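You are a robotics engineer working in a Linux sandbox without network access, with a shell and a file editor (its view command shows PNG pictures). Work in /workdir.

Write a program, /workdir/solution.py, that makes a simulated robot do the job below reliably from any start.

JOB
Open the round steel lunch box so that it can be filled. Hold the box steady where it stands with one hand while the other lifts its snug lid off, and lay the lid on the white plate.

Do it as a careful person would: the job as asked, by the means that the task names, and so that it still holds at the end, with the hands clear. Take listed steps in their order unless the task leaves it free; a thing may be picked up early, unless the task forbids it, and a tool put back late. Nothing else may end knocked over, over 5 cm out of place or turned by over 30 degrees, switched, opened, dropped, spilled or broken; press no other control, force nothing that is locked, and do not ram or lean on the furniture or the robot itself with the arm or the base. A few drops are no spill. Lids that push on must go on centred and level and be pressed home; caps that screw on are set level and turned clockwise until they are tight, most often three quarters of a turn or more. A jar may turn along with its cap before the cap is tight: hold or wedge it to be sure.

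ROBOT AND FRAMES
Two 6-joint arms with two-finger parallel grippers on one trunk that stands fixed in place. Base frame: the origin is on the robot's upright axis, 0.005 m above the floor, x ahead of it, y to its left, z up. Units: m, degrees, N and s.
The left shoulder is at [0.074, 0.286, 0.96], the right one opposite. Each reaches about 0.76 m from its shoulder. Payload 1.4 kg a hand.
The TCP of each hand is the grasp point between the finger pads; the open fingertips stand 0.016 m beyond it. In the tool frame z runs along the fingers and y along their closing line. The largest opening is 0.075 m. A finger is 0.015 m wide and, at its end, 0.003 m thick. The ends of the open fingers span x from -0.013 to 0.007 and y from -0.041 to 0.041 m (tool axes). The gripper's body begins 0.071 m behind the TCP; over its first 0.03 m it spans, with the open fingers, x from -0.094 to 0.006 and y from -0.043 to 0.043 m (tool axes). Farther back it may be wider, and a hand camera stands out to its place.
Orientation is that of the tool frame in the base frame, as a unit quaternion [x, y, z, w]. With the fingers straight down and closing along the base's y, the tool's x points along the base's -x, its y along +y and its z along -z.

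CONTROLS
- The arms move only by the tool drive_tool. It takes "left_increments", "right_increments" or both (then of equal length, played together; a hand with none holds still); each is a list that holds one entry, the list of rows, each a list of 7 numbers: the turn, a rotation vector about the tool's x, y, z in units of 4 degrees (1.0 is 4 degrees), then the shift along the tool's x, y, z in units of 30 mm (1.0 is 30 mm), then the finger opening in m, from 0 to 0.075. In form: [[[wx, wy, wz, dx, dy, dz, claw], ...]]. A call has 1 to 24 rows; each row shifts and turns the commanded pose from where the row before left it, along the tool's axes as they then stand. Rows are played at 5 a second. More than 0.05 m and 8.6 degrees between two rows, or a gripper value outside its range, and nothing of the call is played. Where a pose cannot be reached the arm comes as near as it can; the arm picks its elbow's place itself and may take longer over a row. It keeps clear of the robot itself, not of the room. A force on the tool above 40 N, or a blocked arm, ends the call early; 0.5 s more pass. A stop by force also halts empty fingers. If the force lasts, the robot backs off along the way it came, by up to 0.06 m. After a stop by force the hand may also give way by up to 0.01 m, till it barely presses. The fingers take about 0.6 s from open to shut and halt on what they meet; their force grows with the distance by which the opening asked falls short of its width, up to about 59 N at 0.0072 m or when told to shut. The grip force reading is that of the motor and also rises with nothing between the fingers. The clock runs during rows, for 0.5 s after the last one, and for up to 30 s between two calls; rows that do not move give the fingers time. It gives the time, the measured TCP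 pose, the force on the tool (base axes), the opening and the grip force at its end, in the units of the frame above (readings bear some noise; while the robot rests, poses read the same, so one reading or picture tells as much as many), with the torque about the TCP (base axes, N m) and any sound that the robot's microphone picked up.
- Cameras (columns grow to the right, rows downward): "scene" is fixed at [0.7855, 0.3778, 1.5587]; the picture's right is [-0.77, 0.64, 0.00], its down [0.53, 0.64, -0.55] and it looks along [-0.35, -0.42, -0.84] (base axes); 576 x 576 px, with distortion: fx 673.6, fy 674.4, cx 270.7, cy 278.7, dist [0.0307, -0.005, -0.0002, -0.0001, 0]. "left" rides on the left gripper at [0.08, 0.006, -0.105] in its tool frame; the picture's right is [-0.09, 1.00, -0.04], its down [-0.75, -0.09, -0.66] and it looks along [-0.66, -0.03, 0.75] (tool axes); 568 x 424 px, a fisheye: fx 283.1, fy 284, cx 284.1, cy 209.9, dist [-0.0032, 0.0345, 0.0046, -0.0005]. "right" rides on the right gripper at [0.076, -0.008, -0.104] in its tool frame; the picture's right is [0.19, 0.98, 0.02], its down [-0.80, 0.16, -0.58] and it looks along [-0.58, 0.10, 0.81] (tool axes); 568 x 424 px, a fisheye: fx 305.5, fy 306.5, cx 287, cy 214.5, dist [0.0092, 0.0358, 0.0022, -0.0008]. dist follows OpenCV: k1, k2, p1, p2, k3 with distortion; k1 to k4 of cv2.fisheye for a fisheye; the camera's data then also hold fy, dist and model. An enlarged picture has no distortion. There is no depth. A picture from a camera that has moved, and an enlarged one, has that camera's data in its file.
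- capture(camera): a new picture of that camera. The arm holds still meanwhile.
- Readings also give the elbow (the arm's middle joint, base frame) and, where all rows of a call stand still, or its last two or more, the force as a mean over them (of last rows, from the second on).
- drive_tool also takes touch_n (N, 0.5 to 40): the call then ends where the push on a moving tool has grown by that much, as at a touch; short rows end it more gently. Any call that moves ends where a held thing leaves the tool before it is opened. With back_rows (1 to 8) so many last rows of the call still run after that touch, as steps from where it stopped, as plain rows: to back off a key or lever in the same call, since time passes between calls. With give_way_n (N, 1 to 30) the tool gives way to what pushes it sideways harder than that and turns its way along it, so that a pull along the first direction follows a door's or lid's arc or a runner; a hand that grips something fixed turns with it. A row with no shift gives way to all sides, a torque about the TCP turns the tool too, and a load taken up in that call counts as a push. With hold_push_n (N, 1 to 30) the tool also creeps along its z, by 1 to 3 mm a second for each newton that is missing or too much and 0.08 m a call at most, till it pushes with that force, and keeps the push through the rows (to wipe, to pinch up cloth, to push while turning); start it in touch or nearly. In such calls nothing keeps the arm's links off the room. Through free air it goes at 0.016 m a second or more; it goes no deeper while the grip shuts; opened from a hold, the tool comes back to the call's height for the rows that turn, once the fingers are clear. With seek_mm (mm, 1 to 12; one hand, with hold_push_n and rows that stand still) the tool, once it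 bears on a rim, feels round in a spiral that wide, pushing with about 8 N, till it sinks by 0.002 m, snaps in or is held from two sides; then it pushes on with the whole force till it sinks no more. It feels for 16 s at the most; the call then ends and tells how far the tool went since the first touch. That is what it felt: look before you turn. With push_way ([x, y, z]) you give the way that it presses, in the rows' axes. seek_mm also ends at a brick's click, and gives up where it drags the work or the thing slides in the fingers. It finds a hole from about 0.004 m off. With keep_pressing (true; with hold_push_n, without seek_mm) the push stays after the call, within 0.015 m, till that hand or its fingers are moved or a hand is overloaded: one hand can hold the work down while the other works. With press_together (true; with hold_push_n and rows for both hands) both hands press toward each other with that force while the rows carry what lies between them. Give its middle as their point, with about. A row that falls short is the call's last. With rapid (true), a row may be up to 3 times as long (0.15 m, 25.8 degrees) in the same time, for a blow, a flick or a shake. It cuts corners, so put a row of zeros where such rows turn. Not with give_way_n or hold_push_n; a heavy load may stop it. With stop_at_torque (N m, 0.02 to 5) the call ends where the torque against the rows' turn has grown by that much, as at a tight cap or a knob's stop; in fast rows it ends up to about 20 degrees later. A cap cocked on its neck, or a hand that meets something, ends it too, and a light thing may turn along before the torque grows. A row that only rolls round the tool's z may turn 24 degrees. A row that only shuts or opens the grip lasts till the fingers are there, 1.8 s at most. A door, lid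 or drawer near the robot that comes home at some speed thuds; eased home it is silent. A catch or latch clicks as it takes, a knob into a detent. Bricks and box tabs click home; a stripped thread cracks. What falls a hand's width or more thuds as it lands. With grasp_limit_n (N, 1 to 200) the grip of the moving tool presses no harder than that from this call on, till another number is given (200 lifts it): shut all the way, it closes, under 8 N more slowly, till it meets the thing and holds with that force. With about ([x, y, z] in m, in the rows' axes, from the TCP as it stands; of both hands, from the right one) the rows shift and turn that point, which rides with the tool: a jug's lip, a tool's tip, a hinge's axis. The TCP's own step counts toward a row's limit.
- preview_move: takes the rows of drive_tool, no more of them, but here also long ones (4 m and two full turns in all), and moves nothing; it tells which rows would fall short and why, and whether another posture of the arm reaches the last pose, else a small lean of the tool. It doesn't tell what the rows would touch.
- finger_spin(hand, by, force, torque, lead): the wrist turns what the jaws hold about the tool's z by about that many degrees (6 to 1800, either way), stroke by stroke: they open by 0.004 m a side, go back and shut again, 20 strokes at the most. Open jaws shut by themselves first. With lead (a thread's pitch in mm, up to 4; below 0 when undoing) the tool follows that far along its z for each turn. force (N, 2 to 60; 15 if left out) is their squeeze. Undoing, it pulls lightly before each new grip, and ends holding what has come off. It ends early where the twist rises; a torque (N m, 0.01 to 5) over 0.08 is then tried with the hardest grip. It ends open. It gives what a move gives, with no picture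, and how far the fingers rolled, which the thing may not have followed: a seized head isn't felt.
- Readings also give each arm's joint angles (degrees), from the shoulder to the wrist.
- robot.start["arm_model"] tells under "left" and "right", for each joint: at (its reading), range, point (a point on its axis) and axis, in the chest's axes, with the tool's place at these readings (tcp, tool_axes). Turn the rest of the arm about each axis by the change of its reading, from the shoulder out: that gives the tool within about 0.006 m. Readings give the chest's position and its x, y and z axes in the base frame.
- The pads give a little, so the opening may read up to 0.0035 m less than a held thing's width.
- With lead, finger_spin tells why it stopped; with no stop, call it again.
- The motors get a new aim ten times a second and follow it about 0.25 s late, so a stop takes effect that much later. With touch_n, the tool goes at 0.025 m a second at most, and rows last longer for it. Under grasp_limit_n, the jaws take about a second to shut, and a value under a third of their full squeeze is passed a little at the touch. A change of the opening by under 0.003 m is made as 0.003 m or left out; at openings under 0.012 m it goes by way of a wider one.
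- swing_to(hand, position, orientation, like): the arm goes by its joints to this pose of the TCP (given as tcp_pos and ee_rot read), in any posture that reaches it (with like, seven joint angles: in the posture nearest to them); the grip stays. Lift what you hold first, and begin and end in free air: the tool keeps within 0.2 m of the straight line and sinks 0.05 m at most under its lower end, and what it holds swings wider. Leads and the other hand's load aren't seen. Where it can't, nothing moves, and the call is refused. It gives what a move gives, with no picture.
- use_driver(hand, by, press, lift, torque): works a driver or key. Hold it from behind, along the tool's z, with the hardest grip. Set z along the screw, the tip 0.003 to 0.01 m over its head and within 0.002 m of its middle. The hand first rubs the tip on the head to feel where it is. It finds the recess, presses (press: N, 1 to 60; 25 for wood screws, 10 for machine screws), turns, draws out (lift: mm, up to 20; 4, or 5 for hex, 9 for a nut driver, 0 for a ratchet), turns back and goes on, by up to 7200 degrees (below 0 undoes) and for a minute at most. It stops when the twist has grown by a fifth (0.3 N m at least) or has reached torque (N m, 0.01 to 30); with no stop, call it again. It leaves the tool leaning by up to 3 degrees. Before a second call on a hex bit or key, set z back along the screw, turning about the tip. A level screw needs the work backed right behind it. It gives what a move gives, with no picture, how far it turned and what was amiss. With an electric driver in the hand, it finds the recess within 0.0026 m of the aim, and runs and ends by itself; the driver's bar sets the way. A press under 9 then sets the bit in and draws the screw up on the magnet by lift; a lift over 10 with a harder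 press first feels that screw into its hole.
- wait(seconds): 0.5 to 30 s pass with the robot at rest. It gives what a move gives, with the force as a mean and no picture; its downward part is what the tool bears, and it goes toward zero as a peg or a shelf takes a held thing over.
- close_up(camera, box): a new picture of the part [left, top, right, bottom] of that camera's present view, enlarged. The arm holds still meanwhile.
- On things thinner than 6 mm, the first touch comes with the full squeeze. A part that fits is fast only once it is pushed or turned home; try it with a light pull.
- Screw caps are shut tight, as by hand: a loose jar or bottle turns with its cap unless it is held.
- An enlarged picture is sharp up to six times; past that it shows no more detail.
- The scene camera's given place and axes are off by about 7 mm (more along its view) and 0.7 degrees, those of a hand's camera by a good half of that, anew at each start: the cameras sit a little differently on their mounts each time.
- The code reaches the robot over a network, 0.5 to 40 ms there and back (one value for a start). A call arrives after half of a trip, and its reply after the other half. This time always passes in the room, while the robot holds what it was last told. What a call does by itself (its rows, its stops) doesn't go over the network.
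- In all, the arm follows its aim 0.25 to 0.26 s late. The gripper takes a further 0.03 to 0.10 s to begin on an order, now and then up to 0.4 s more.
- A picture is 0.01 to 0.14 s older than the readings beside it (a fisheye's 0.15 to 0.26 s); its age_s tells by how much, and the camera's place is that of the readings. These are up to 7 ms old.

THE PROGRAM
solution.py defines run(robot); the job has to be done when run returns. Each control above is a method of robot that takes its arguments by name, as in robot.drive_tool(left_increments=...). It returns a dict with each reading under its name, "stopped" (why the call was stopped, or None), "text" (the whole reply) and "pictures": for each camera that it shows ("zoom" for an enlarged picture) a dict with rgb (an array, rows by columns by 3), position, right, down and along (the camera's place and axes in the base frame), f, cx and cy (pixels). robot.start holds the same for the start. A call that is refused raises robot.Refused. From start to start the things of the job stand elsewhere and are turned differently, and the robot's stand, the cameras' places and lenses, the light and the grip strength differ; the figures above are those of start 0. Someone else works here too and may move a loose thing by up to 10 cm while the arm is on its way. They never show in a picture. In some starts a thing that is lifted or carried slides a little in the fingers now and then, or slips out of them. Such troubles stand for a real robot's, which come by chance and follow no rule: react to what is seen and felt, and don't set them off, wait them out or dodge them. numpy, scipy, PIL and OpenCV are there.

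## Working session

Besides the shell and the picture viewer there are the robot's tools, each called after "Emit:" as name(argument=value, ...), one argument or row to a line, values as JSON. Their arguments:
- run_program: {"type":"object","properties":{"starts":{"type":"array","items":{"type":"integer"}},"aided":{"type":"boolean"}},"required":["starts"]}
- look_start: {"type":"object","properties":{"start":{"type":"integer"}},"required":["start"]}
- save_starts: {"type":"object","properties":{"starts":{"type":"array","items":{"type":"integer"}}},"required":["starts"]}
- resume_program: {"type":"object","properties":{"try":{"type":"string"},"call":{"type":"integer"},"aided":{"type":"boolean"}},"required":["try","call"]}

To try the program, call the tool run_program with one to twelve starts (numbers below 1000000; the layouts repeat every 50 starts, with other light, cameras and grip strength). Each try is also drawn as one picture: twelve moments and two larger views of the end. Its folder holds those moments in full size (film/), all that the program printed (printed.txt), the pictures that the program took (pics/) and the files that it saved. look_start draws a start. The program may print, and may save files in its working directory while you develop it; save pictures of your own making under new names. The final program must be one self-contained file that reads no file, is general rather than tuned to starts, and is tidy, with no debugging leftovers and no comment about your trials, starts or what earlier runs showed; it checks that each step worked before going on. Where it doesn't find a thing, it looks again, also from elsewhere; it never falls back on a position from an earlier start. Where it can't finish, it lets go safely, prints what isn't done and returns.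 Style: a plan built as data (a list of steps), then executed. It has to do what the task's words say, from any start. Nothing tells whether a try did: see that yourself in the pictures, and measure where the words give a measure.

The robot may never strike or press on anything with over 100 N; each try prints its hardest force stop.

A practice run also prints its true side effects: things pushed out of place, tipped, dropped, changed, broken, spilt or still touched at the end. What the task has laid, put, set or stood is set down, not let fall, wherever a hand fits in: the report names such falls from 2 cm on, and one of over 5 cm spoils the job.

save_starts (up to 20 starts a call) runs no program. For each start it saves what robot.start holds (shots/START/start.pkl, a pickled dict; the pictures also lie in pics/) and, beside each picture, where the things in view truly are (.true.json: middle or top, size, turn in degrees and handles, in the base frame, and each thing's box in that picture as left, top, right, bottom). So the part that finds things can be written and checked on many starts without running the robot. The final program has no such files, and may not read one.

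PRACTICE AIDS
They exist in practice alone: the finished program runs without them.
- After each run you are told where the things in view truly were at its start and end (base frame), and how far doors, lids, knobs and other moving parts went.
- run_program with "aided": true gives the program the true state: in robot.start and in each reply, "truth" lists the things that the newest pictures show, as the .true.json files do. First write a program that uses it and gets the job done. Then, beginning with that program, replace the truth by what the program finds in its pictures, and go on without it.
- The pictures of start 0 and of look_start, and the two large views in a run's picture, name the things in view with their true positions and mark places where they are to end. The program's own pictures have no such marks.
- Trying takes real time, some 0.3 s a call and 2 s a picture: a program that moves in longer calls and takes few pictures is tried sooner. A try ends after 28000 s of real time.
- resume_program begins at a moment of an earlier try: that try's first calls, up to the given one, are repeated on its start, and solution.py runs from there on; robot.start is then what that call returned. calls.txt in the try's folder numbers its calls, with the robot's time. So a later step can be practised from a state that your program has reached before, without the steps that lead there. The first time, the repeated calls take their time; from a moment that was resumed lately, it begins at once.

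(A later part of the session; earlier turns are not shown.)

Emit:
run_program(
  starts=[1002,2009,3012,4013,5014,6017,7018,8019,9020,10023,11024,12025],
)

```text
start 1002: the program ran to its end; ended at 91 s after 114 calls; force stops 0; side effects: none; picture: runs/042_start1002/film.png
truly, at the start (base frame, m): steel lunch box middle [0.672, 0.019, 0.786], turned -105.0 degrees; snack plate middle [0.542, 0.228, 0.746], turned 4.0 degrees; lunch box lid middle [0.672, 0.019, 0.844], turned -105.0 degrees
truly, at the end (base frame, m): steel lunch box middle [0.671, 0.02, 0.786], turned -107.0 degrees; snack plate middle [0.542, 0.228, 0.746], turned 4.0 degrees; lunch box lid middle [0.546, 0.227, 0.747], turned -88.0 degrees
Done: the box is open and its lid lies on the plate.

start 2009: the program ran to its end; ended at 90 s after 111 calls; force stops 0; side effects: none; picture: runs/042_start2009/film.png
truly, at the start (base frame, m): steel lunch box middle [0.665, 0.055, 0.803], turned 179.0 degrees; snack plate middle [0.555, 0.229, 0.762], turned 2.0 degrees; lunch box lid middle [0.665, 0.055, 0.861], turned 179.0 degrees
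truly, at the end (base frame, m): steel lunch box middle [0.665, 0.057, 0.803], turned 180.0 degrees; snack plate middle [0.555, 0.229, 0.762], turned 2.0 degrees; lunch box lid middle [0.551, 0.226, 0.764], turned -146.0 degrees
Done: the box is open and its lid lies on the plate.

start 3012: the program ran to its end; ended at 97 s after 122 calls; force stops 0; side effects: none; picture: runs/042_start3012/film.png
truly, at the start (base frame, m): steel lunch box middle [0.566, -0.014, 0.79], turned -98.0 degrees; snack plate middle [0.559, 0.218, 0.749], turned 0.0 degrees; lunch box lid middle [0.566, -0.014, 0.848], turned -98.0 degrees
truly, at the end (base frame, m): steel lunch box middle [0.567, -0.017, 0.79], turned -98.0 degrees; snack plate middle [0.559, 0.218, 0.749], turned 0.0 degrees; lunch box lid middle [0.555, 0.217, 0.751], turned -57.0 degrees
Done: the box is open and its lid lies on the plate.

start 4013: the program ran to its end; ended at 91 s after 117 calls; force stops 0; side effects: none; picture: runs/042_start4013/film.png
truly, at the start (base frame, m): steel lunch box middle [0.622, -0.061, 0.8], turned -135.0 degrees; snack plate middle [0.528, 0.182, 0.76], turned 3.0 degrees; lunch box lid middle [0.622, -0.061, 0.859], turned -135.0 degrees
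truly, at the end (base frame, m): steel lunch box middle [0.62, -0.062, 0.8], turned -136.0 degrees; snack plate middle [0.528, 0.182, 0.76], turned 3.0 degrees; lunch box lid middle [0.526, 0.182, 0.762], turned -108.0 degrees
Done: the box is open and its lid lies on the plate.

start 5014: the program ran to its end; ended at 87 s after 115 calls; force stops 0; side effects: none; picture: runs/042_start5014/film.png
truly, at the start (base frame, m): steel lunch box middle [0.58, -0.152, 0.804], turned 103.0 degrees; snack plate middle [0.563, 0.105, 0.763], turned -7.0 degrees; lunch box lid middle [0.58, -0.152, 0.862], turned 103.0 degrees
truly, at the end (base frame, m): steel lunch box middle [0.58, -0.15, 0.804], turned 105.0 degrees; snack plate middle [0.563, 0.105, 0.763], turned -7.0 degrees; lunch box lid middle [0.561, 0.104, 0.765], turned 142.0 degrees
Done: the box is open and its lid lies on the plate.

start 6017: the program ran to its end; ended at 96 s after 124 calls; force stops 0; side effects: none; picture: runs/042_start6017/film.png
truly, at the start (base frame, m): steel lunch box middle [0.601, 0.026, 0.792], turned 17.0 degrees; snack plate middle [0.506, 0.243, 0.752], turned 0.0 degrees; lunch box lid middle [0.601, 0.026, 0.851], turned 17.0 degrees
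truly, at the end (base frame, m): steel lunch box middle [0.603, 0.022, 0.792], turned 13.0 degrees; snack plate middle [0.506, 0.243, 0.752], turned 0.0 degrees; lunch box lid middle [0.507, 0.243, 0.754], turned 46.0 degrees
Done: the box is open and its lid lies on the plate.

start 7018: the program ran to its end; ended at 292 s after 348 calls; force stops 0; side effects: none; picture: runs/042_start7018/film.png
truly, at the start (base frame, m): steel lunch box middle [0.613, 0.069, 0.803], turned -3.0 degrees; snack plate middle [0.499, 0.242, 0.762], turned 2.0 degrees; lunch box lid middle [0.613, 0.069, 0.861], turned -3.0 degrees; nozzle cap middle [0.713, 0.116, 0.94], turned -52.0 degrees
truly, at the end (base frame, m): steel lunch box middle [0.624, 0.084, 0.803], turned -9.0 degrees; snack plate middle [0.499, 0.242, 0.762], turned 2.0 degrees; lunch box lid middle [0.624, 0.084, 0.86], turned -9.0 degrees; nozzle cap middle [0.713, 0.116, 0.94], turned -52.0 degrees
Could not pry the lid loose: the lid has not come up
Could not take the box between the right fingertips: the right camera does not show the box where it was
Could not lower the hands on both sides of the box: the left camera does not show the box where it was
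Could not lower the hands on both sides of the box: the left camera does not show the box where it was
Could not take the box between the right fingertips: the right camera does not show the box where it was
Could not take the box between the right fingertips: the right camera does not show the box where it was
Could not pry the lid loose: the lid has not come up
Could not take the box between the right fingertips: the right camera does not show the box where it was
Not done: the lid has not been seen lying on the plate. It was last taken to be fast on the box.

start 8019: the program ran to its end; ended at 113 s after 137 calls; force stops 0; side effects: none; picture: runs/042_start8019/film.png
truly, at the start (base frame, m): steel lunch box middle [0.656, -0.114, 0.795], turned 134.0 degrees; snack plate middle [0.575, 0.103, 0.754], turned -6.0 degrees; lunch box lid middle [0.656, -0.114, 0.853], turned 134.0 degrees
truly, at the end (base frame, m): steel lunch box middle [0.656, -0.111, 0.795], turned 132.0 degrees; snack plate middle [0.575, 0.103, 0.754], turned -6.0 degrees; lunch box lid middle [0.575, 0.099, 0.756], turned 163.0 degrees
Done: the box is open and its lid lies on the plate.

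start 9020: the program ran to its end; ended at 101 s after 128 calls; force stops 0; side effects: none; picture: runs/042_start9020/film.png
truly, at the start (base frame, m): steel lunch box middle [0.675, 0.049, 0.794], turned 174.0 degrees; snack plate middle [0.548, 0.28, 0.754], turned 7.0 degrees; lunch box lid middle [0.675, 0.049, 0.852], turned 174.0 degrees
truly, at the end (base frame, m): steel lunch box middle [0.673, 0.049, 0.794], turned 178.0 degrees; snack plate middle [0.548, 0.28, 0.754], turned 7.0 degrees; lunch box lid middle [0.545, 0.277, 0.755], turned -149.0 degrees
Done: the box is open and its lid lies on the plate.

start 10023: the program ran to its end; ended at 462 s after 555 calls; force stops 0; side effects: tiffin tipped; tiffin was pushed out of place; picture: runs/042_start10023/film.png
truly, at the start (base frame, m): steel lunch box middle [0.653, -0.073, 0.79], turned 19.0 degrees; snack plate middle [0.581, 0.138, 0.749], turned -6.0 degrees; lunch box lid middle [0.653, -0.073, 0.848], turned 19.0 degrees
truly, at the end (base frame, m): steel lunch box middle [0.703, 0.017, 0.794], turned -4.0 degrees; snack plate middle [0.578, 0.144, 0.749], turned -5.0 degrees
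Could not get a finger under the lid: the fingertip has not lifted the lid's edge
Could not take the box between the right fingertips: the right hand does not get to its place by the box
Could not get a finger under the lid: the fingertip has not lifted the lid's edge
Could not take the box between the right fingertips: the right camera does not show the box where it was
Could not take the box between the right fingertips: the right camera does not show the box where it was
Could not take the box between the right fingertips: the right camera does not show the box where it was
Could not hold the box fast: it does not stand squarely between the hands
Could not bring the hands over the box: the left camera does not show the box where it was
Not done: the lid has not been seen lying on the plate. It was last taken to be fast on the box.

start 11024: the program ran to its end; ended at 96 s after 126 calls; force stops 0; side effects: none; picture: runs/042_start11024/film.png
truly, at the start (base frame, m): steel lunch box middle [0.581, -0.051, 0.791], turned 80.0 degrees; snack plate middle [0.536, 0.197, 0.75], turned -2.0 degrees; lunch box lid middle [0.581, -0.051, 0.849], turned 80.0 degrees
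truly, at the end (base frame, m): steel lunch box middle [0.582, -0.052, 0.791], turned 80.0 degrees; snack plate middle [0.536, 0.197, 0.75], turned -2.0 degrees; lunch box lid middle [0.534, 0.196, 0.752], turned 113.0 degrees
Done: the box is open and its lid lies on the plate.

start 12025: the program ran to its end; ended at 88 s after 116 calls; force stops 0; side effects: none; picture: runs/042_start12025/film.png
truly, at the start (base frame, m): steel lunch box middle [0.572, -0.128, 0.79], turned -48.0 degrees; snack plate middle [0.544, 0.14, 0.749], turned -6.0 degrees; lunch box lid middle [0.572, -0.128, 0.848], turned -48.0 degrees
truly, at the end (base frame, m): steel lunch box middle [0.571, -0.129, 0.79], turned -44.0 degrees; snack plate middle [0.544, 0.14, 0.749], turned -6.0 degrees; lunch box lid middle [0.546, 0.139, 0.751], turned -6.0 degrees
Done: the box is open and its lid lies on the plate.
```

```bash
cd /workdir && wc -l src/*.py && cat src/a_head.py src/c_motion.py src/d_plan.py
```

```text
   87 src/a_head.py
  339 src/b_vision.py
  257 src/c_motion.py
  123 src/d_plan.py
  402 src/e_job.py
 1208 total
"""Open the round steel lunch box and lay its lid on the white plate.

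Box and lid are both wider than the jaws. The right hand takes the box between
its open fingertips and the left hand pushes it into them from the other side.
The left jaws then spread: one tip stays on the wall, the other lifts the lid
by its overhang. The loose lid is drawn out a little, gripped by its faces,
lifted off and set down on the plate.
"""
from contextlib import suppress
from dataclasses import dataclass, field, replace
from functools import partial
from itertools import product

import cv2
import numpy as np
from scipy.interpolate import interp1d
from scipy.ndimage import gaussian_filter1d, grey_closing, maximum_filter1d
from scipy.spatial.transform import Rotation

UP = np.array([0.0, 0.0, 1.0])

# The things (m). The box's place is the middle of its rim.
BOX_RADIUS, BOX_HEIGHT = 0.0548, 0.100
LID_RADIUS, LID_EDGE = 0.0568, 0.011
PLATE_RADIUS, PLATE_HEIGHT, PLATE_DEPTH = 0.105, 0.019, 0.013
BOTTLE_RADIUS, BOTTLE_HEIGHT = 0.028, 0.15
WORK_AREA = ((0.36, 0.90), (-0.36, 0.46))
TABLE = 0.745  # about; it only tells the search where to look

# The hands (m, tool frame).
WIDE_OPEN = 0.075
TIP = np.array([0.004, 0.0, 0.016])         # corner of the fingertips on the camera's side
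OTHER_TIP = np.array([-0.007, 0.0, 0.016])  # their other corner
FINGER_EDGES = (
    ((0.0055, 0.0186, -0.0372), (0.0055, 0.0068, -0.0082), (0.0055, 0.0059, -0.0012), (0.0055, 0.0025, 0.0178)),
    ((0.0115, 0.0, -0.0492), (0.006, -0.0003, 0.0058), (0.0055, 0.0, 0.0148)),
    ((-0.037, 0.0, -0.0272), (-0.019, 0.0, 0.0028), (-0.0065, 0.0004, 0.0188)),
)

STRETCHES = 12  # parts in which each curve of an outline is matched


class Setback(Exception):
    """A step did not work."""


def require(condition, otherwise):
    if not condition:
        raise Setback(otherwise)


def unit(v):
    return v / np.maximum(np.linalg.norm(v, axis=-1, keepdims=True), 1e-12)


def heading(degrees):
    """Level unit vector(s) at an angle from the base's x axis."""
    a = np.radians(degrees)
    return np.stack([np.cos(a), np.sin(a), np.zeros_like(a)], -1)


def bearing(v):
    return np.degrees(np.arctan2(v[..., 1], v[..., 0]))


def flat(v):
    return v * [1.0, 1.0, 0.0]


def apart(a, b):
    """Distance as seen from above."""
    return np.linalg.norm(flat(a - b), axis=-1)


def turn(rotvec):
    return Rotation.from_rotvec(rotvec).as_matrix()


def rotvec_of(matrix):
    return Rotation.from_matrix(matrix).as_rotvec()


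def distance(pose, other):
    """How far apart two poses are (m); a degree of turn counts as about a millimetre."""
    return max(np.linalg.norm(pose[0] - other[0]), 0.057 * np.linalg.norm(rotvec_of(pose[1] @ other[1].T)))


# ---------------------------------------------------------------------- arms

JOINTS = [0, 1, 3, 4, 5, 6]
STICKY = [1, 2]
CLAW_STEP = 0.0031
STIFFNESS = np.radians([80.0, 80.0, 80.0, 14.0, 14.0, 14.0])  # N m a degree
FRICTION_LAG = np.array([0.25, 0.9, 0.45, 0.35, 0.35, 0.3])      # degrees, first guess


class Arm:
    """Model and state of one arm. A pose is (position, axes)."""

    def __init__(self, start, name):
        model = start["arm_model"][name]
        chest, origin = np.array(start["chest axes"]).T, np.array(start["chest position"])
        self.name = name
        self.zero = np.array(model["at"])[JOINTS]
        self.low, self.high = np.array(model["range"])[JOINTS].T
        self.points = np.array(model["point"])[JOINTS] @ chest.T + origin
        self.axes = unit(np.array(model["axis"])[JOINTS] @ chest.T)
        self.tool = chest @ model["tcp"] + origin, turn(rotvec_of(chest @ np.array(model["tool_axes"]).T))
        self.read(start)
        self.aim = self.parked = self.joints
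        self.claw = min(self.width, WIDE_OPEN)
        self.lag = np.array([-FRICTION_LAG, FRICTION_LAG])
        self.first_view = start["pictures"][name], self.pose
        self.camera_error = np.zeros(3)

    def read(self, reply):
        self.pose = (np.array(reply[f"{self.name}_tcp_pos"]),
                     Rotation.from_quat(reply[f"{self.name}_ee_rot"]).as_matrix())
        self.width = reply[f"{self.name}_grip_width"]
        self.force = np.array(reply[f"{self.name}_contact_force"])
        self.joints = self.solve(self.pose, np.array(reply[f"{self.name}_joint angles"])[JOINTS], -2.0)[0]

    def is_parked(self):
        return np.abs(self.joints - self.parked).max() < 5.0

    def place_of(self, point):
        return self.pose[0] + self.pose[1] @ point

    def view(self):
        """The data of the hand's camera where it is now."""
        pic, (position, axes) = self.first_view
        turned = self.pose[1] @ axes.T
        return {**pic, **{key: turned @ pic[key] for key in ("right", "down", "along")},
                "position": self.pose[0] + turned @ (pic["position"] - position)}

    def chain(self, joints):
        """Tool pose, and a point and the direction of each joint's axis."""
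        turned, moved, points, axes = np.eye(3), np.zeros(3), [], []
        for step, point, axis in zip(turn(self.axes * np.radians(joints - self.zero)[:, None]), self.points, self.axes):
            points.append(turned @ point + moved)
            axes.append(turned @ axis)
            turned, moved = turned @ step, turned @ (point - step @ point) + moved
        return (turned @ self.tool[0] + moved, turned @ self.tool[1]), np.array(points), np.array(axes)

    def solve(self, pose, joints, margin=0.5, fine=False):
        """Joints nearest to the pose, beginning with the given ones, and the miss in m.

        A fine move leaves the stickiest joints alone, and cares for the place more than for the turn.
        """
        weight = 0.04 if fine else 0.2
        for _ in range(40):
            (position, axes), points, directions = self.chain(joints)
            miss = np.r_[pose[0] - position, weight * rotvec_of(pose[1] @ axes.T)]
            jacobian = np.vstack([np.cross(directions, position - points).T, weight * directions.T])
            pull = jacobian.T @ miss
            jacobian[:, (joints <= self.low + margin) & (pull < 0) | (joints >= self.high - margin) & (pull > 0)] = 0
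            jacobian[:, STICKY] *= not fine
            damping = 1e-5 + 0.02 * np.linalg.norm(miss)
            step = np.degrees(np.linalg.solve(jacobian.T @ jacobian + damping * np.eye(6), jacobian.T @ miss))
            largest = np.abs(step).max()
            if largest < 0.005:
                break
            joints = np.clip(joints + step * min(1.0, 20.0 / largest), self.low + margin, self.high - margin)
        return joints, np.linalg.norm(miss)

    def swung(self, pose, length):
        """The pose after the first joint alone has carried the hand so far toward the other arm."""
        step = turn(self.axes[0] * length / apart(pose[0], self.points[0]))
        return self.points[0] + step @ (pose[0] - self.points[0]), step @ pose[1]

    def line_to(self, pose, speed):
        """Joints along a straight way from the present pose, a row's length apart."""
        shift, rotvec = pose[0] - self.pose[0], rotvec_of(pose[1] @ self.pose[1].T)
        length = max(np.linalg.norm(shift), 0.15 * np.linalg.norm(rotvec))
        trimmed = self.solve(pose, self.joints, fine=True)[0]
        if length < 0.015 and distance(self.chain(trimmed)[0], pose) < 0.003:
            return self.sweep_to(trimmed)
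        path = [self.joints]
        for s in eased(length / speed):
            path.append(self.solve((self.pose[0] + s * shift, turn(s * rotvec) @ self.pose[1]), path[-1])[0])

    def sweep_to(self, joints):
        """Joints turning evenly from the present ones to the given ones."""
        shares = np.r_[0.0, eased(np.abs(joints - self.joints).max() / 25.0)]
        return self.joints + shares[:, None] * (joints - self.joints)

    def ahead(self, way):
        """How far each joint's aim must lead it for a move one way (-1), the other (1), or none."""
        return self.lag.mean(0) + way * (self.lag[1] - self.lag[0]) / 2

    def lead(self, path):
        """Aims for a path, each as far ahead as the joint's friction holds it back."""
        way = np.clip((path[-1] - path[0]) / 0.12, -1, 1)
        steps = np.diff(path, axis=0)
        way = np.where(np.abs(steps) > 0.05, np.sign(steps), way)
        if len(way) > 2:
            way[-1] = way[-2]
        return path[1:] + self.ahead(way)

    def learn_lag(self, path):
        """After a move through free air, note how far each joint stayed behind."""
        way = np.sign(self.aim - path[-1] - self.lag.mean(0))
        behind = np.clip(way * (self.aim - self.joints), 0.0, 2.2 * FRICTION_LAG)
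        for j in np.flatnonzero(np.abs(path[-1] - path[0]) > 0.12):
            side = int(way[j] > 0)
            self.lag[side, j] += 0.4 * (way[j] * behind[j] - self.lag[side, j])

    def lean_to(self, pose, force, point, count):
        """Aims that end so far past a pose that the soft joints push with a force at a point."""
        joints = self.solve(pose, self.joints)[0]
        _, points, axes = self.chain(joints)
        strain = np.cross(axes, point - points) @ force / STIFFNESS
        way = np.clip((joints - self.joints) / 0.5, -1, 1)
        return np.linspace(self.aim, joints + self.ahead(way) + strain, count + 1)[1:]

    def rows(self, aims, claw):
        """Rows for drive_tool from aim to aim; the fingers go to claw in steps that they can make."""
        positions, axes = map(np.array, zip(*(self.chain(aim)[0] for aim in aims)))
        turns = rotvec_of(axes[:-1].transpose(0, 2, 1) @ axes[1:])
        shifts = np.einsum("ni,nij->nj", np.diff(positions, axis=0), axes[:-1])
        steps = np.clip(abs(claw - self.claw) // CLAW_STEP, 1, len(turns))
        shares = np.ceil(np.arange(1, len(aims)) * steps / len(turns)) / steps
        claws = np.clip(self.claw + shares * (claw - self.claw), 0.0, WIDE_OPEN)
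        return np.column_stack([np.degrees(turns) / 4, shifts / 0.03, claws])


def eased(seconds):
    """Shares of a way, one for each row, with a soft start and end."""
    count = max(3, int(np.ceil(5 * seconds)))
    return 0.5 - 0.5 * np.cos(np.pi * np.arange(1, count + 1) / count)


def calls_for(aims, claws, count):
    """Cut joint aims into calls of drive_tool: for each, its rows and last aim by arm."""
    count = max([count, *map(len, aims.values())])
    paths = {arm: [arm.aim, *aims.get(arm, [])] for arm in {**aims, **claws}}
    times = np.arange(count + 1.0)
    curves = {arm: interp1d(times, path + path[-1:] * (count + 1 - len(path)), axis=0) for arm, path in paths.items()}
    while True:
        rows = {arm: arm.rows(curve(times), claws.get(arm, arm.claw)) for arm, curve in curves.items()}
        sizes = np.linalg.norm([own[:, :6].reshape(-1, 2, 3) for own in rows.values()], axis=-1)
        too_long = (sizes > [2.0, 1.5]).any((0, 2))
        if not too_long.any():
            break
        times = np.sort(np.r_[times, (times[:-1] + times[1:])[too_long] / 2])
    return [{arm: (rows[arm][first:first + 24], curves[arm](times[:first + 25][-1])) for arm in paths}
            for first in range(0, len(times) - 1, 24)]


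def increments(call):
    return {f"{arm.name}_increments": [rows.tolist()] for arm, (rows, _) in call.items()}


class Rig:
    """The robot's two arms and its cameras."""

    def __init__(self, robot):
        self.robot = robot
        self.left, self.right = Arm(robot.start, "left"), Arm(robot.start, "right")
        self.sounds = ""

    def in_reach(self, call):
        return "fall short" not in self.robot.preview_move(**increments(call))["text"]

    def can_play(self, aims, claws=None):
        return self.in_reach(calls_for(aims, claws or {}, 1)[0])

    def take_in(self, reply):
        """Note a move's readings. A stop puts the aims of both arms where the arms are."""
        self.sounds += f" {reply.get('heard') or ''}"
        for arm in self.left, self.right:
            arm.read(reply)
            if reply["stopped"]:
                arm.aim = arm.joints
        require(not reply["stopped"], reply["stopped"])

    def play(self, aims, claws=None, count=1, **options):
        """Play joint aims and finger openings, by arm, over at least count rows."""
        for call in calls_for(aims, claws or {}, count):
            require(self.in_reach(call), "a move is out of reach")
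            reply = self.robot.drive_tool(**increments(call), **options)
            for arm, (rows, aim) in call.items():
                arm.aim, arm.claw = aim, rows[-1, 6]
            self.take_in(reply)

    def follow(self, paths, claws):
        """Take the joints along their paths, and make sure that they got there."""
        self.play({arm: arm.lead(path) for arm, path in paths.items()}, claws)
        for arm, path in paths.items():
            if distance(arm.pose, arm.chain(path[-1])[0]) > 0.03:
                arm.aim = arm.joints
                raise Setback(f"the {arm.name} hand is not where it was sent")

    def glide(self, poses, claws=None, speed=0.06, free=True):
        """Move straight to the poses; free says that nothing is touched on the way."""
        paths = {arm: arm.line_to(pose, speed) for arm, pose in poses.items()}
        self.follow(paths, claws)
        for arm in poses if free else ():
            arm.learn_lag(paths[arm])

    def sweep(self, joints, claws=None):
        """Turn the joints evenly to the given ones."""
        self.follow({arm: arm.sweep_to(own) for arm, own in joints.items()}, claws)

    def park(self, arm):
        """Swing an arm to where it began, which also clears any error that its rows have added up."""
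        position, orientation, joints = (self.robot.start[f"{arm.name}_{key}"]
                                         for key in ("tcp_pos", "ee_rot", "joint angles"))
        reply = self.robot.swing_to(hand=arm.name, position=position, orientation=orientation, like=joints)
        arm.aim = arm.parked
        self.take_in(reply)

    def reach(self, poses, claws=None, speed=0.06, within=0.002):
        """Glide through free air and make up what is missing."""
        for _ in range(3):
            self.glide(poses, claws, speed)
            poses = {arm: pose for arm, pose in poses.items() if np.linalg.norm(arm.pose[0] - pose[0]) > within}
            if not poses:
                break

    def picture(self, camera="scene"):
        return self.robot.capture(camera=camera)["pictures"][camera]

    def close_up(self, arm, points):
        """An enlarged picture that shows the points, from the arm's camera or else the scene's."""
        box = frame_for(arm.view() if arm else self.robot.start["pictures"]["scene"], points)
        pic = self.robot.close_up(camera=arm.name if arm else "scene", box=box)["pictures"]["zoom"]
        if arm:
            pic["position"] = pic["position"] - arm.pose[1] @ arm.camera_error
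        return pic

    def calibrate(self, arm):
        """Find from the open fingers in its picture how far a hand's camera is off its given place."""
        position, axes = arm.pose
        corners = [(x, y, z) for x, z in ((0.015, 0.03), (-0.04, -0.03), (0.005, -0.04)) for y in (-0.062, 0.062)]
        pic = self.close_up(arm, position + np.array(corners) @ axes.T)
        local = {**pic, **{key: pic[key] @ axes for key in ("right", "down", "along")},
                 "position": (pic["position"] - position) @ axes}
        tips = fit_outline(local, finger_outline, Sighting(TIP), 0.01, 0.6)
        arm.camera_error = arm.camera_error + tips.centre - TIP
        return tips.score


# ------------------------------------------------------------ where hands go

HOLD_PITCH, HOLD_DEPTH = 20.0, 0.012    # holding hand: degrees down, m under the rim
PRY_PITCH, PRY_DEPTH = -3.0, 0.010      # lid hand while it pries
GRIP_PITCH, GRIP_DEPTH = 11.0, 0.027    # the same while it takes the lid, m in from the wall
LAY_PITCH, LEAVE_PITCH = 22.0, 42.0     # while it sets the lid down and slips out from under it
STAND_OFF = 0.035
HOVER = 0.09
CARRY_HEIGHT = 0.115
SAFE_HEIGHT = TABLE + BOX_HEIGHT + 0.11


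def level_axes(way, pitch):
    """Tool along a heading and pitched down, with a level closing line."""
    y = heading(way + 90.0)
    z = turn(y * np.radians(pitch)) @ heading(way)
    return np.column_stack([np.cross(y, z), y, z])


def upright_axes(way, pitch):
    """The same with one finger above the other, and the camera to the right."""
    return level_axes(way, pitch) @ turn([0.0, 0.0, -np.pi / 2])


def lower_tip(opening):
    """The inner end of the lower finger of an upright hand, in the tool frame."""
    return TIP + [0.0, opening / 2, 0.0]


@dataclass
class Stance:
    """Headings (degrees) of the push across the box and of the two hands."""
    push: float
    lid_way: float
    lid_lean: float
    hold_way: float

    def holder(self, box, gap=0.0, rise=0.0):
        back = np.sqrt(BOX_RADIUS ** 2 - WIDE_OPEN ** 2 / 4) + gap
        return box.pose_with(UP * (rise - HOLD_DEPTH) - heading(self.hold_way) * back,
                             level_axes(self.hold_way, HOLD_PITCH), OTHER_TIP)

    def lifter(self, box, gap=0.0, height=-PRY_DEPTH, pitch=PRY_PITCH, opening=0.0):
        axes = (turn(heading(self.push + 90.0) * np.radians(pitch))
                @ turn(heading(self.push) * np.radians(-self.lid_lean)) @ upright_axes(self.lid_way, 0.0))
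        square = min(gap, 0.012)
        offset = UP * height - heading(self.push) * (BOX_RADIUS + square) - heading(self.lid_way) * (gap - square)
        return box.pose_with(offset, axes, lower_tip(opening))


def clearance(pose, opening, bottle):
    """Gap between a hand's outline and the bottle, seen from above."""
    outline = [(x, side * (opening / 2 + thick), z) for side in (1, -1)
               for z, thick, back in ((0.016, 0.003, 0.0), (-0.015, 0.012, -0.025), (-0.045, 0.02, -0.055),
                                      (-0.07, 0.03, -0.095), (-0.1, 0.02, -0.09))
               for x in (0.007, back / 2, back)]
    outline += [(x, y, z) for z in (-0.13, -0.17, -0.21) for x in (-0.085, 0.0) for y in (-0.04, 0.04)]
    return apart(np.array(outline) @ pose[1].T + pose[0], bottle).min() - BOTTLE_RADIUS


def posture(arm, pose, seed=None):
    """Joints for a pose and a cost that grows as they near their limits."""
    seed = np.array([15.0, 60.0, 80.0, -30.0, 50.0, 90.0 if arm.name == "left" else -30.0]) if seed is None else seed
    joints, miss = arm.solve(pose, seed)
    room = np.minimum(joints - arm.low, arm.high - joints)
    return joints, 1000 * miss + np.maximum(1 - room / [10, 8, 55, 8, 22, 8], 0) ** 2 @ [3, 3, 10, 3, 3, 3]


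def choose_stance(lifter, holder, centre, bottle):
    """The most nearly opposed pair of hand poses that is in reach and clear of the bottle."""
    box = Sighting(centre)

    def cost_of(arm, pose, opening):
        return posture(arm, pose)[1] + 6 * max(1 - clearance(pose, opening, bottle) / 0.045, 0) ** 2

    hold_costs = {way: cost_of(holder, Stance(0, 0, 0, way).holder(box), WIDE_OPEN)
                  for way in np.arange(50.0, 111.0, 2.0)}
    best, least = None, np.inf
    for askew, lean, push in product((14.0, 18.0, 10.0), (0.0, 8.0, 16.0), np.arange(-110.0, -61.0, 2.0)):
        hold_cost, hold_way = min((cost + ((push + 180 - way) / 30) ** 4 + ((push + 180 - way) / 40) ** 2, way)
                                  for way, cost in hold_costs.items())
        cost = hold_cost + ((askew - 13) / 10) ** 2 + (lean / 16) ** 2 + ((push + 88) / 60) ** 2
        if cost < least:
            stance = Stance(push, push + askew, lean, hold_way)
            cost += cost_of(lifter, stance.lifter(box), 0.0) + 0.1 * posture(lifter, stance.lifter(box, STAND_OFF))[1]
            if cost < least:
                best, least = stance, cost
    return best, least


def lay_pose(plate, way, lid, height):
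    """Pose that has the held lid sloping down to its far edge, so high above the plate's floor."""
    far_edge = lid + [0.0, 0.0, LID_RADIUS]
    offset = heading(way) * (LID_RADIUS - 0.005) + UP * (height - PLATE_DEPTH)
    return plate.pose_with(offset, upright_axes(way, LAY_PITCH), far_edge)


def choose_lay_way(arm, plate, lid, bottle):
    """The heading from which the lid is best laid on the plate."""
    def cost(way):
        poses = [lay_pose(plate, way, lid, height) for height in (0.0, CARRY_HEIGHT)]
        return (sum(posture(arm, pose, arm.joints)[1] for pose in poses) + ((way + 35) / 40) ** 2
                + 6 * max(1 - clearance(poses[0], LID_EDGE, bottle) / 0.045, 0) ** 2)

    return min(np.arange(-75.0, 16.0, 10.0), key=cost)


def choose_detour(start, end, lid, bottle):
    """A pose between two others by way of which hand and lid keep clear of the bottle."""
    def between(a, b, share):
        return a[0] + share * (b[0] - a[0]), turn(share * rotvec_of(b[1] @ a[1].T)) @ a[1]

    def room(pose):
        return min(clearance(pose, LID_EDGE, bottle), apart(pose[0] + pose[1] @ lid, bottle) - LID_RADIUS - BOTTLE_RADIUS)

    def least_room(via):
        return min(0.04, *(room(between(via, pose, share)) for pose in (start, end) for share in (0.0, 0.3, 0.6)))

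    position, axes = between(start, end, 0.4)
    position[2] = start[0][2]
    return max(((position - [back, 0.0, 0.0], axes) for back in (0.0, 0.015, 0.03, 0.045)), key=least_room)
```

```bash
cd /workdir && cat src/e_job.py
```

```text
# ------------------------------------------------------------------- the job

SHUT, LOOSE, SLID = ON_BOX = "fast on the box", "loose on the box", "off centre on the box"
HELD, LAID, LOST = OFF_BOX = "in the left hand", "on the plate", "not on the plate"
FIRST_PUSH = 13.0            # N asked of each arm until the hold is seen to be good
PUSHES = (27.0, 32.0, 37.0)  # and then, by attempt
HEAVES = (0.5, 2.0, 2.8)     # N with which the lifter bears upward in each pry; more would tip the box
HOLDER_GRIP = 8.0            # N; a harder grip would squeeze the box out from between the fingertips
MOST_ASKEW = 24.0            # degrees off square at which the lifter's fingertips still hold on the wall
MOST_ASIDE = 46.0            # degrees off the holder's heading at which a push still keeps the box between its tips
ROUNDS = 8


class Job:
    """What is known of the things, and the steps that work on them."""

    def __init__(self, robot):
        self.rig = Rig(robot)
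        self.lifter, self.holder = self.arms = self.rig.left, self.rig.right
        self.state = SHUT
        self.box = self.plate = None                # places by the scene's camera
        self.bottle = np.array([2.0, 0.0, TABLE])   # out of the way until it is seen
        self.seen = {}                              # the box by each hand's camera
        self.misses = []                            # places where the lifter's camera showed no box
        self.least_score = 0.35                     # of a sighting; less once a loose lid may hide the rim
        self.stance = self.contacts = None
        self.push = self.push_way = self.heave = 0.0
        self.attempts = 0
        self.lid = self.dish = self.lay_way = None  # the held lid in the tool frame; the plate by the hand's camera

    # looking

    def outlooks(self):
        """Pictures of the table, each from another place."""
        yield self.rig.picture()
        for arm in self.holder, self.lifter:
            self.rig.sweep({arm: posture(arm, (arm.pose[0] + [0.08, 0.0, 0.08], level_axes(0.0, 65.0)), arm.joints)[0]})
            pic = self.rig.picture(arm.name)
            self.rig.park(arm)
            yield pic

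    def search(self, spot, places, name):
        for pic in self.outlooks():
            place, score = spot(pic, places)
            dbg(name, place, score)
            if score > 0.24 + 0.04 * sum(apart(place, miss) < 0.02 for miss in self.misses):
                return place
        raise Setback(f"the {name} is not to be seen")

    def track_bottle(self):
        self.bottle = find_bottle(map(self.rig.picture, ("scene", "left", "right")), self.bottle)
        dbg('bottle', self.bottle)

    def picture_of_box(self, arm, shift):
        return self.rig.close_up(arm, drum(self.seen[arm].centre, LID_RADIUS + shift, -BOX_HEIGHT, LID_EDGE + shift + 0.005))

    def look(self, arm, shift=0.008, lean=3.0, slack=0.0):
        box = self.seen[arm]
        box = fit_shut_box(self.picture_of_box(arm, shift), box, shift, lean)
        require(box.score > self.least_score - slack, f"the {arm.name} camera does not show the box where it was")
        self.seen[arm] = box
        dbg(self, arm)

    def lid_lift(self, *likely):
        """Look how far the lid's edge is up."""
        box = self.seen[self.lifter]
        box = fit_loose_lid(self.picture_of_box(self.lifter, 0.012), box, self.stance.push, likely)
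        require(box.score > 0.24, "the left camera does not show the box where it was")
        self.seen[self.lifter] = box
        dbg(self, self.lifter)
        return box.shape[2]

    def fingertip(self):
        """The lifter's lower tip against the box: depth under the rim, bearing of the box's middle, and pitch."""
        box, arm = self.seen[self.lifter], self.lifter
        offset = box.offset_of(arm.place_of(lower_tip(arm.width)))
        return -offset[2], bearing(-offset), np.degrees(np.arcsin(arm.pose[1][:, 1] @ turn(box.tilt) @ unit(flat(offset))))

    # moving

    def home_in(self, arm, place, claw):
        """Move and look by turns until a hand's own camera shows it at its place by the box."""
        for _ in range(3):
            self.rig.reach({arm: place(self.seen[arm])}, {arm: claw}, speed=0.04)
            self.look(arm)
            miss = distance(arm.pose, place(self.seen[arm]))
            if miss < 0.003:
                break
        require(miss < 0.006, f"the {arm.name} hand does not get to its place by the box")

    def touch(self, place, claw):
        """Bring the lifter's lower fingertip against the wall, and the box lightly against the holder."""
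        arm = self.lifter
        self.home_in(arm, lambda box: arm.swung(place(box), -0.011), claw)
        gap = (place(self.seen[arm])[0] - arm.pose[0]) @ unit(arm.swung(arm.pose, 0.01)[0] - arm.pose[0])
        self.contacts = {arm: arm.swung(arm.pose, gap), self.holder: self.holder.pose}
        self.push_way = self.stance.push
        self.press(2.0)

    def leaning(self, push, count):
        """Aims that press along a chord of the box, from the lifter's fingertip to between the holder's."""
        out = np.clip(self.push_way, self.stance.hold_way - 210.0, self.stance.hold_way - 150.0)
        point = BOX_RADIUS * heading(out) - UP * PRY_DEPTH
        across = push * heading((self.push_way + out) / 2)
        return {arm: arm.lean_to(self.contacts[arm], force, self.seen[arm].centre + point, count)
                for arm, force in zip(self.arms, (across + UP * self.heave, -across))}

    def allowed(self, push):
        """Whether the arms' aims for this push keep clear of each other."""
        aims = self.leaning(push, 1)
        call = {arm: calls_for({arm: aim}, {}, 1)[0][arm][0] for arm, aim in aims.items()}
        waits = {arm: np.tile([0.0] * 6 + [arm.claw], (len(call[other]), 1)) for arm, other in (self.arms, self.arms[::-1])}
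        return self.rig.in_reach({self.holder: (np.vstack([call[self.holder], waits[self.holder]]), None),
                                  self.lifter: (np.vstack([waits[self.lifter], call[self.lifter]]), None)})

    def press(self, push, claws=None, count=6):
        """Press the box between the hands, as hard as asked or as the robot allows."""
        most = max(self.push - 2.0, FIRST_PUSH)
        while most < push and self.allowed(most + 2.5):
            most += 2.0
        push = min(push, most)
        while push > FIRST_PUSH and not self.rig.can_play(self.leaning(push, count), claws):
            push -= 1.0
        self.push = max(push, self.push)
        self.rig.play(self.leaning(push, count), claws)
        self.push = push

    def relax(self):
        self.heave = 0.0
        if self.push > 3.0:
            self.rig.play({}, {self.holder: WIDE_OPEN})
            self.press(1.0, count=8)

    def back_off(self):
        """Stop pressing and take the lifter's fingertips clear of box and lid."""
        arm = self.lifter
        self.relax()
        if self.contacts:
            self.contacts, self.push = None, 0.0
            self.rig.glide({arm: (arm.pose[0] - heading(self.stance.push) * 0.018, arm.pose[1])}, speed=0.03, free=False)

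    def withdraw(self):
        """Take the hands back along their fingers, up, and to where they were parked."""
        with suppress(Setback):
            self.back_off()
        out = [arm for arm in self.arms if not arm.is_parked()]
        low = [arm for arm in out if arm.pose[0][2] < SAFE_HEIGHT - 0.05]
        if low:
            self.rig.glide({arm: (arm.pose[0] - 0.04 * flat(arm.pose[1][:, 2]), arm.pose[1]) for arm in low},
                           speed=0.04, free=False)
            self.rig.glide({arm: (flat(arm.pose[0]) + UP * SAFE_HEIGHT, arm.pose[1]) for arm in low}, speed=0.1)
        for arm in out:
            self.rig.park(arm)

    # the steps

    def survey(self):
        self.withdraw()
        if self.state == HELD and not self.has_lid():
            self.state = LOST
        self.track_bottle()
        self.plate = self.search(spot_plate, grid(PLATE_HEIGHT, 0.004), "plate")
        if self.state in ON_BOX:
            places = grid(BOX_HEIGHT, 0.003)
            self.box = self.search(spot_box, places[apart(places, self.plate) > 0.12], "box")

    def find_lid(self):
        """See whether the lid lies on the plate; if not, the hands will look for it on the box."""
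        pic = self.rig.close_up(None, drum(self.plate, PLATE_RADIUS + 0.01))
        lid = fit_outline(pic, lid_outline, Sighting(self.plate - UP * PLATE_DEPTH), (0.03, 0.03, 0.008))
        dbg('onplate', 0, lid.score, lid.centre - self.plate)
        self.state = LAID if lid.score > 0.16 and apart(lid.centre, self.plate) < PLATE_RADIUS - LID_RADIUS else SLID

    def inspect(self):
        self.find_lid()
        require(self.state == LAID, "the plate is empty")

    def hover(self):
        box = self.seen[self.lifter] = Sighting(self.box)
        stance, _ = choose_stance(*self.arms, self.box, self.bottle)
        poses = stance.lifter(box, 0.05, HOVER, 10.0), stance.holder(box, 0.05, HOVER)
        self.rig.sweep({arm: posture(arm, pose)[0] for arm, pose in zip(self.arms, poses)},
                       dict.fromkeys(self.arms, WIDE_OPEN))
        for arm in self.arms:
            self.rig.calibrate(arm)
        self.misses.append(self.box)
        self.look(self.lifter, 0.035, 6.0, slack=0.04)
        self.misses.pop()
        self.track_bottle()
        self.seen[self.holder] = Sighting(flat(self.seen[self.lifter].centre) + UP * self.box[2])
        self.stance, _ = choose_stance(*self.arms, self.seen[self.holder].centre, self.bottle)
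        dbg(self)

    def stand_off(self):
        self.back_off()
        self.rig.glide({self.lifter: self.stance.lifter(self.seen[self.lifter], STAND_OFF, 0.008, 2.0),
                        self.holder: self.stance.holder(self.seen[self.holder], STAND_OFF, 0.018)},
                       {self.lifter: 0.0, self.holder: WIDE_OPEN}, speed=0.08)
        self.look(self.holder, 0.03, 7.0)
        self.look(self.lifter, 0.02, 5.0)
        require(apart(*(box.centre for box in self.seen.values())) < 0.035, "the hands' cameras disagree on its place")

    def nudge(self):
        """Push the loose lid with the holder's open fingertips till it overhangs on the lifter's side."""
        arm, place = self.holder, partial(self.stance.holder, rise=HOLD_DEPTH + LID_EDGE)
        self.home_in(arm, partial(place, gap=0.018), WIDE_OPEN)
        for gap in -0.001, 0.02:
            self.rig.reach({arm: place(self.seen[arm], gap)}, speed=0.02)
        self.state = LOOSE

    def cradle(self):
        arm = self.holder
        self.rig.glide({arm: self.stance.holder(self.seen[arm], 0.014)})
        self.look(arm)
        self.home_in(arm, partial(self.stance.holder, gap=0.001), WIDE_OPEN)

    def bear_on(self):
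        """Set the lifter's shut fingertips on the wall where neither they nor the box will slide away."""
        stance = replace(self.stance)
        for _ in range(5):
            self.back_off()
            self.touch(stance.lifter, 0.0)
            self.press(FIRST_PUSH)
            if self.bears_well(0.0):
                return
            stance.push += 0.35 * (self.stance.push - self.push_way)
        raise Setback("they do not come squarely on the wall")

    def hold(self):
        self.press(PUSHES[min(self.attempts, len(PUSHES) - 1)])
        self.rig.play({}, {self.holder: WIDE_OPEN - CLAW_STEP}, grasp_limit_n=HOLDER_GRIP)
        for _ in range(3):
            require(self.bears_well(3.0), "it does not stand squarely between the hands")
            miss = self.fingertip()[2] - PRY_PITCH
            if abs(miss) < 1.0:
                break
            position, axes = self.contacts[self.lifter]
            self.contacts[self.lifter] = position, turn(heading(self.stance.push - 90.0) * np.radians(miss)) @ axes
            self.press(self.push, count=4)

    def bears_well(self, slack):
        """Look and feel whether the box is pressed squarely between the hands, with some degrees of slack."""
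        self.look(self.lifter, 0.012, 5.0)
        depth, self.push_way, pitch = self.fingertip()
        askew = bearing(self.lifter.pose[1][:, 2]) - self.push_way
        aside = self.push_way + 180.0 - bearing(self.holder.pose[1][:, 2])
        squeeze = (self.holder.force - self.lifter.force) @ heading(self.stance.push) / 2
        dbg('N %.0f/%.0f' % (squeeze, self.push))
        dbg('askew %.0f/%.0f' % (askew, aside))
        return (squeeze > 0.4 * self.push and 0.004 < depth < 0.017 + slack / 2000 and abs(pitch - PRY_PITCH) < 6.0
                and abs(askew) < MOST_ASKEW + slack and abs(aside) < MOST_ASIDE + slack)

    def pry(self):
        position, axes = self.contacts[self.lifter]
        spread = self.fingertip()[0] + 0.004
        for self.heave in HEAVES:
            self.contacts[self.lifter] = position - axes[:, 1] * (spread / 2 + 0.002), axes
            self.press(PUSHES[min(self.attempts, len(PUSHES) - 1)], {self.lifter: spread}, count=10)
            popped = self.rig.sounds.rfind("pop") > self.rig.sounds.rfind("snap")
            dbg('N %.0f/%.0f' % ((self.holder.force - self.lifter.force) @ heading(self.stance.push) / 2, self.push))
            if self.lid_lift(0.0, 0.005, 0.01) > 0.003 or popped:
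                self.state, self.least_score = LOOSE, 0.26
                return
            spread += 0.004
        self.attempts += 1
        raise Setback("the lid has not come up")

    def slip_under(self):
        arm, stance = self.lifter, replace(self.stance, lid_lean=0.0)
        self.back_off()
        self.touch(partial(stance.lifter, height=-0.009, pitch=GRIP_PITCH, opening=WIDE_OPEN), WIDE_OPEN)
        self.look(arm)
        self.rig.play({}, {arm: max(WIDE_OPEN - 2 * (self.fingertip()[0] + 0.011), 0.026)}, count=10)
        self.lid_lift(0.0, 0.005, 0.01, 0.015)
        if self.fingertip()[0] > -0.004:
            self.state = SHUT
        require(self.state == LOOSE, "the fingertip has not lifted the lid's edge")

    def take_off(self):
        arm, stance, box = self.lifter, replace(self.stance, lid_lean=0.0), self.seen[self.lifter]
        self.rig.glide({arm: stance.lifter(box, -GRIP_DEPTH, 0.011, GRIP_PITCH, arm.claw)}, speed=0.02, free=False)
        self.rig.play({}, {arm: 0.0}, count=8)
        if not self.has_lid():
            self.state = SLID
            self.rig.play({}, {arm: 0.03}, count=5)
            self.rig.glide({arm: stance.lifter(box, 0.0, 0.006, GRIP_PITCH, arm.claw)}, speed=0.02, free=False)
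            raise Setback("the lid is not between the fingers")
        self.state, self.contacts = HELD, None
        self.lid = (box.centre + heading(stance.push) * 0.006 - arm.pose[0]) @ arm.pose[1]
        self.lid[1] = arm.width / 2 + 0.001
        self.rig.glide({arm: (arm.pose[0] + UP * 0.05 - heading(stance.lid_way) * 0.025, arm.pose[1])}, speed=0.03)
        self.check_grip()

    def has_lid(self):
        return 0.01 < self.lifter.width < 0.016

    def check_grip(self):
        """Make sure that the lid is still in the fingers, and see how it sits there."""
        arm = self.lifter
        require(self.has_lid(), "the lid has slipped out")
        guess = Sighting(arm.place_of(self.lid), np.cross(arm.pose[1][:, 1], UP))
        lid = fit_outline(self.rig.close_up(arm, drum(guess.centre, LID_RADIUS + 0.02, -0.02, 0.03)), lid_outline, guess, (0.012, 0.012, 0.006), 3.0)
        dbg(self.lid * 1000, (lid.centre - arm.pose[0]) @ arm.pose[1] * 1000)
        if lid.score > 0.4:
            self.lid[::2] = ((lid.centre - arm.pose[0]) @ arm.pose[1])[::2]

    def carry(self):
        arm, box = self.lifter, self.seen[self.lifter]
        self.track_bottle()
        self.dish = Sighting(self.plate + UP * (box.centre[2] - self.box[2]), box.tilt)
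        self.lay_way = choose_lay_way(arm, self.dish, self.lid, self.bottle)
        end = lay_pose(self.dish, self.lay_way, self.lid, CARRY_HEIGHT)
        if arm.is_parked():
            self.rig.sweep({arm: posture(arm, end)[0]})
        else:
            for pose in choose_detour(arm.pose, end, self.lid, self.bottle), end:
                self.rig.glide({arm: pose}, speed=0.08)

    def picture_of_plate(self, shift):
        return self.rig.close_up(self.lifter, drum(self.dish.centre, PLATE_RADIUS + shift))

    def sight_plate(self):
        pic, expected = self.picture_of_plate(0.08), self.dish.centre
        places = grid(expected[2] - TABLE, 0.003)
        place, score = spot_plate(pic, places[apart(places, expected) < 0.12])
        dbg('spot', score, place - expected)
        dish = fit_outline(pic, plate_outline, replace(self.dish, centre=place), 0.025, 4.0)
        require(dish.score > 0.42 and apart(dish.centre, expected) < 0.06, "it is not where it was")
        self.dish = dish

    def lower(self):
        self.rig.glide({self.lifter: lay_pose(self.dish, self.lay_way, self.lid, 0.035)}, speed=0.04)
        self.check_grip()
        dish = fit_outline(self.picture_of_plate(0.02), plate_outline, self.dish, 0.01, 4.0)
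        require(dish.score > 0.3 or outline_scores(self.rig.picture(), plate_outline, self.plate) > 0.3,
                "the plate is not where it was")
        if dish.score > 0.38:
            self.dish = dish

    def set_down(self):
        """Set the lid's far edge down, lower its near edge on the lower finger, and draw that out from under it."""
        arm, way = self.lifter, heading(self.lay_way)
        position, axes = lay_pose(self.dish, self.lay_way, self.lid, 0.0)
        self.rig.glide({arm: (position, axes)}, speed=0.04, free=False)
        near = flat(self.dish.offset_of(position + axes @ lower_tip(LID_EDGE)))
        self.state = LAID
        for back, height in (0.012, 0.005), (0.037, 0.007), (0.072, 0.09):
            pose = self.dish.pose_with(near - way * back + UP * (height - PLATE_DEPTH),
                                       upright_axes(self.lay_way, LEAVE_PITCH), lower_tip(0.05))
            self.rig.glide({arm: pose}, {arm: 0.05}, speed=0.03, free=False)

    def give_up(self):
        """Tell what isn't done, set down what is held and take the hands away."""
        print(f"Not done: the lid has not been seen lying on the plate. It was last taken to be {self.state}.")
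        for action in [self.carry, self.set_down] * (self.state == HELD) + [self.withdraw]:
            with suppress(Setback, self.rig.robot.Refused):
                action()


@dataclass
class Step:
    name: str
    action: object
    states: tuple  # where the lid is when this step is needed


PLAN = [
    Step("find the box and the plate", Job.survey, ON_BOX + OFF_BOX),
    Step("find the lid", Job.find_lid, (LOST, LAID)),
    Step("bring the hands over the box", Job.hover, ON_BOX),
    Step("lower the hands on both sides of the box", Job.stand_off, ON_BOX),
    Step("nudge the lid toward the left hand", Job.nudge, (SLID,)),
    Step("take the box between the right fingertips", Job.cradle, ON_BOX),
    Step("set the left fingertips under the lid's edge", Job.bear_on, (SHUT,)),
    Step("hold the box fast", Job.hold, (SHUT,)),
    Step("pry the lid loose", Job.pry, (SHUT,)),
    Step("get a finger under the lid", Job.slip_under, (LOOSE,)),
    Step("grip the lid and lift it off", Job.take_off, (LOOSE,)),
    Step("carry the lid to the plate", Job.carry, (HELD,)),
    Step("see the plate under the lid", Job.sight_plate, (HELD,)),
    Step("lower the lid", Job.lower, (HELD,)),
    Step("set the lid down", Job.set_down, (HELD,)),
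    Step("take the hands away", Job.survey, (LAID,)),
    Step("see the lid on the plate", Job.inspect, (LAID,)),
]


def run(robot):
    """Go through the plan; after a setback begin again, leaving out what is done."""
    job = Job(robot)
    for _ in range(ROUNDS):
        for step in PLAN:
            try:
                if job.state in step.states:
                    step.action(job)
            except (Setback, robot.Refused) as why:
                print(f"Could not {step.name}: {why}")
                break
        else:
            print("Done: the box is open and its lid lies on the plate.")
            return
    job.give_up()
```

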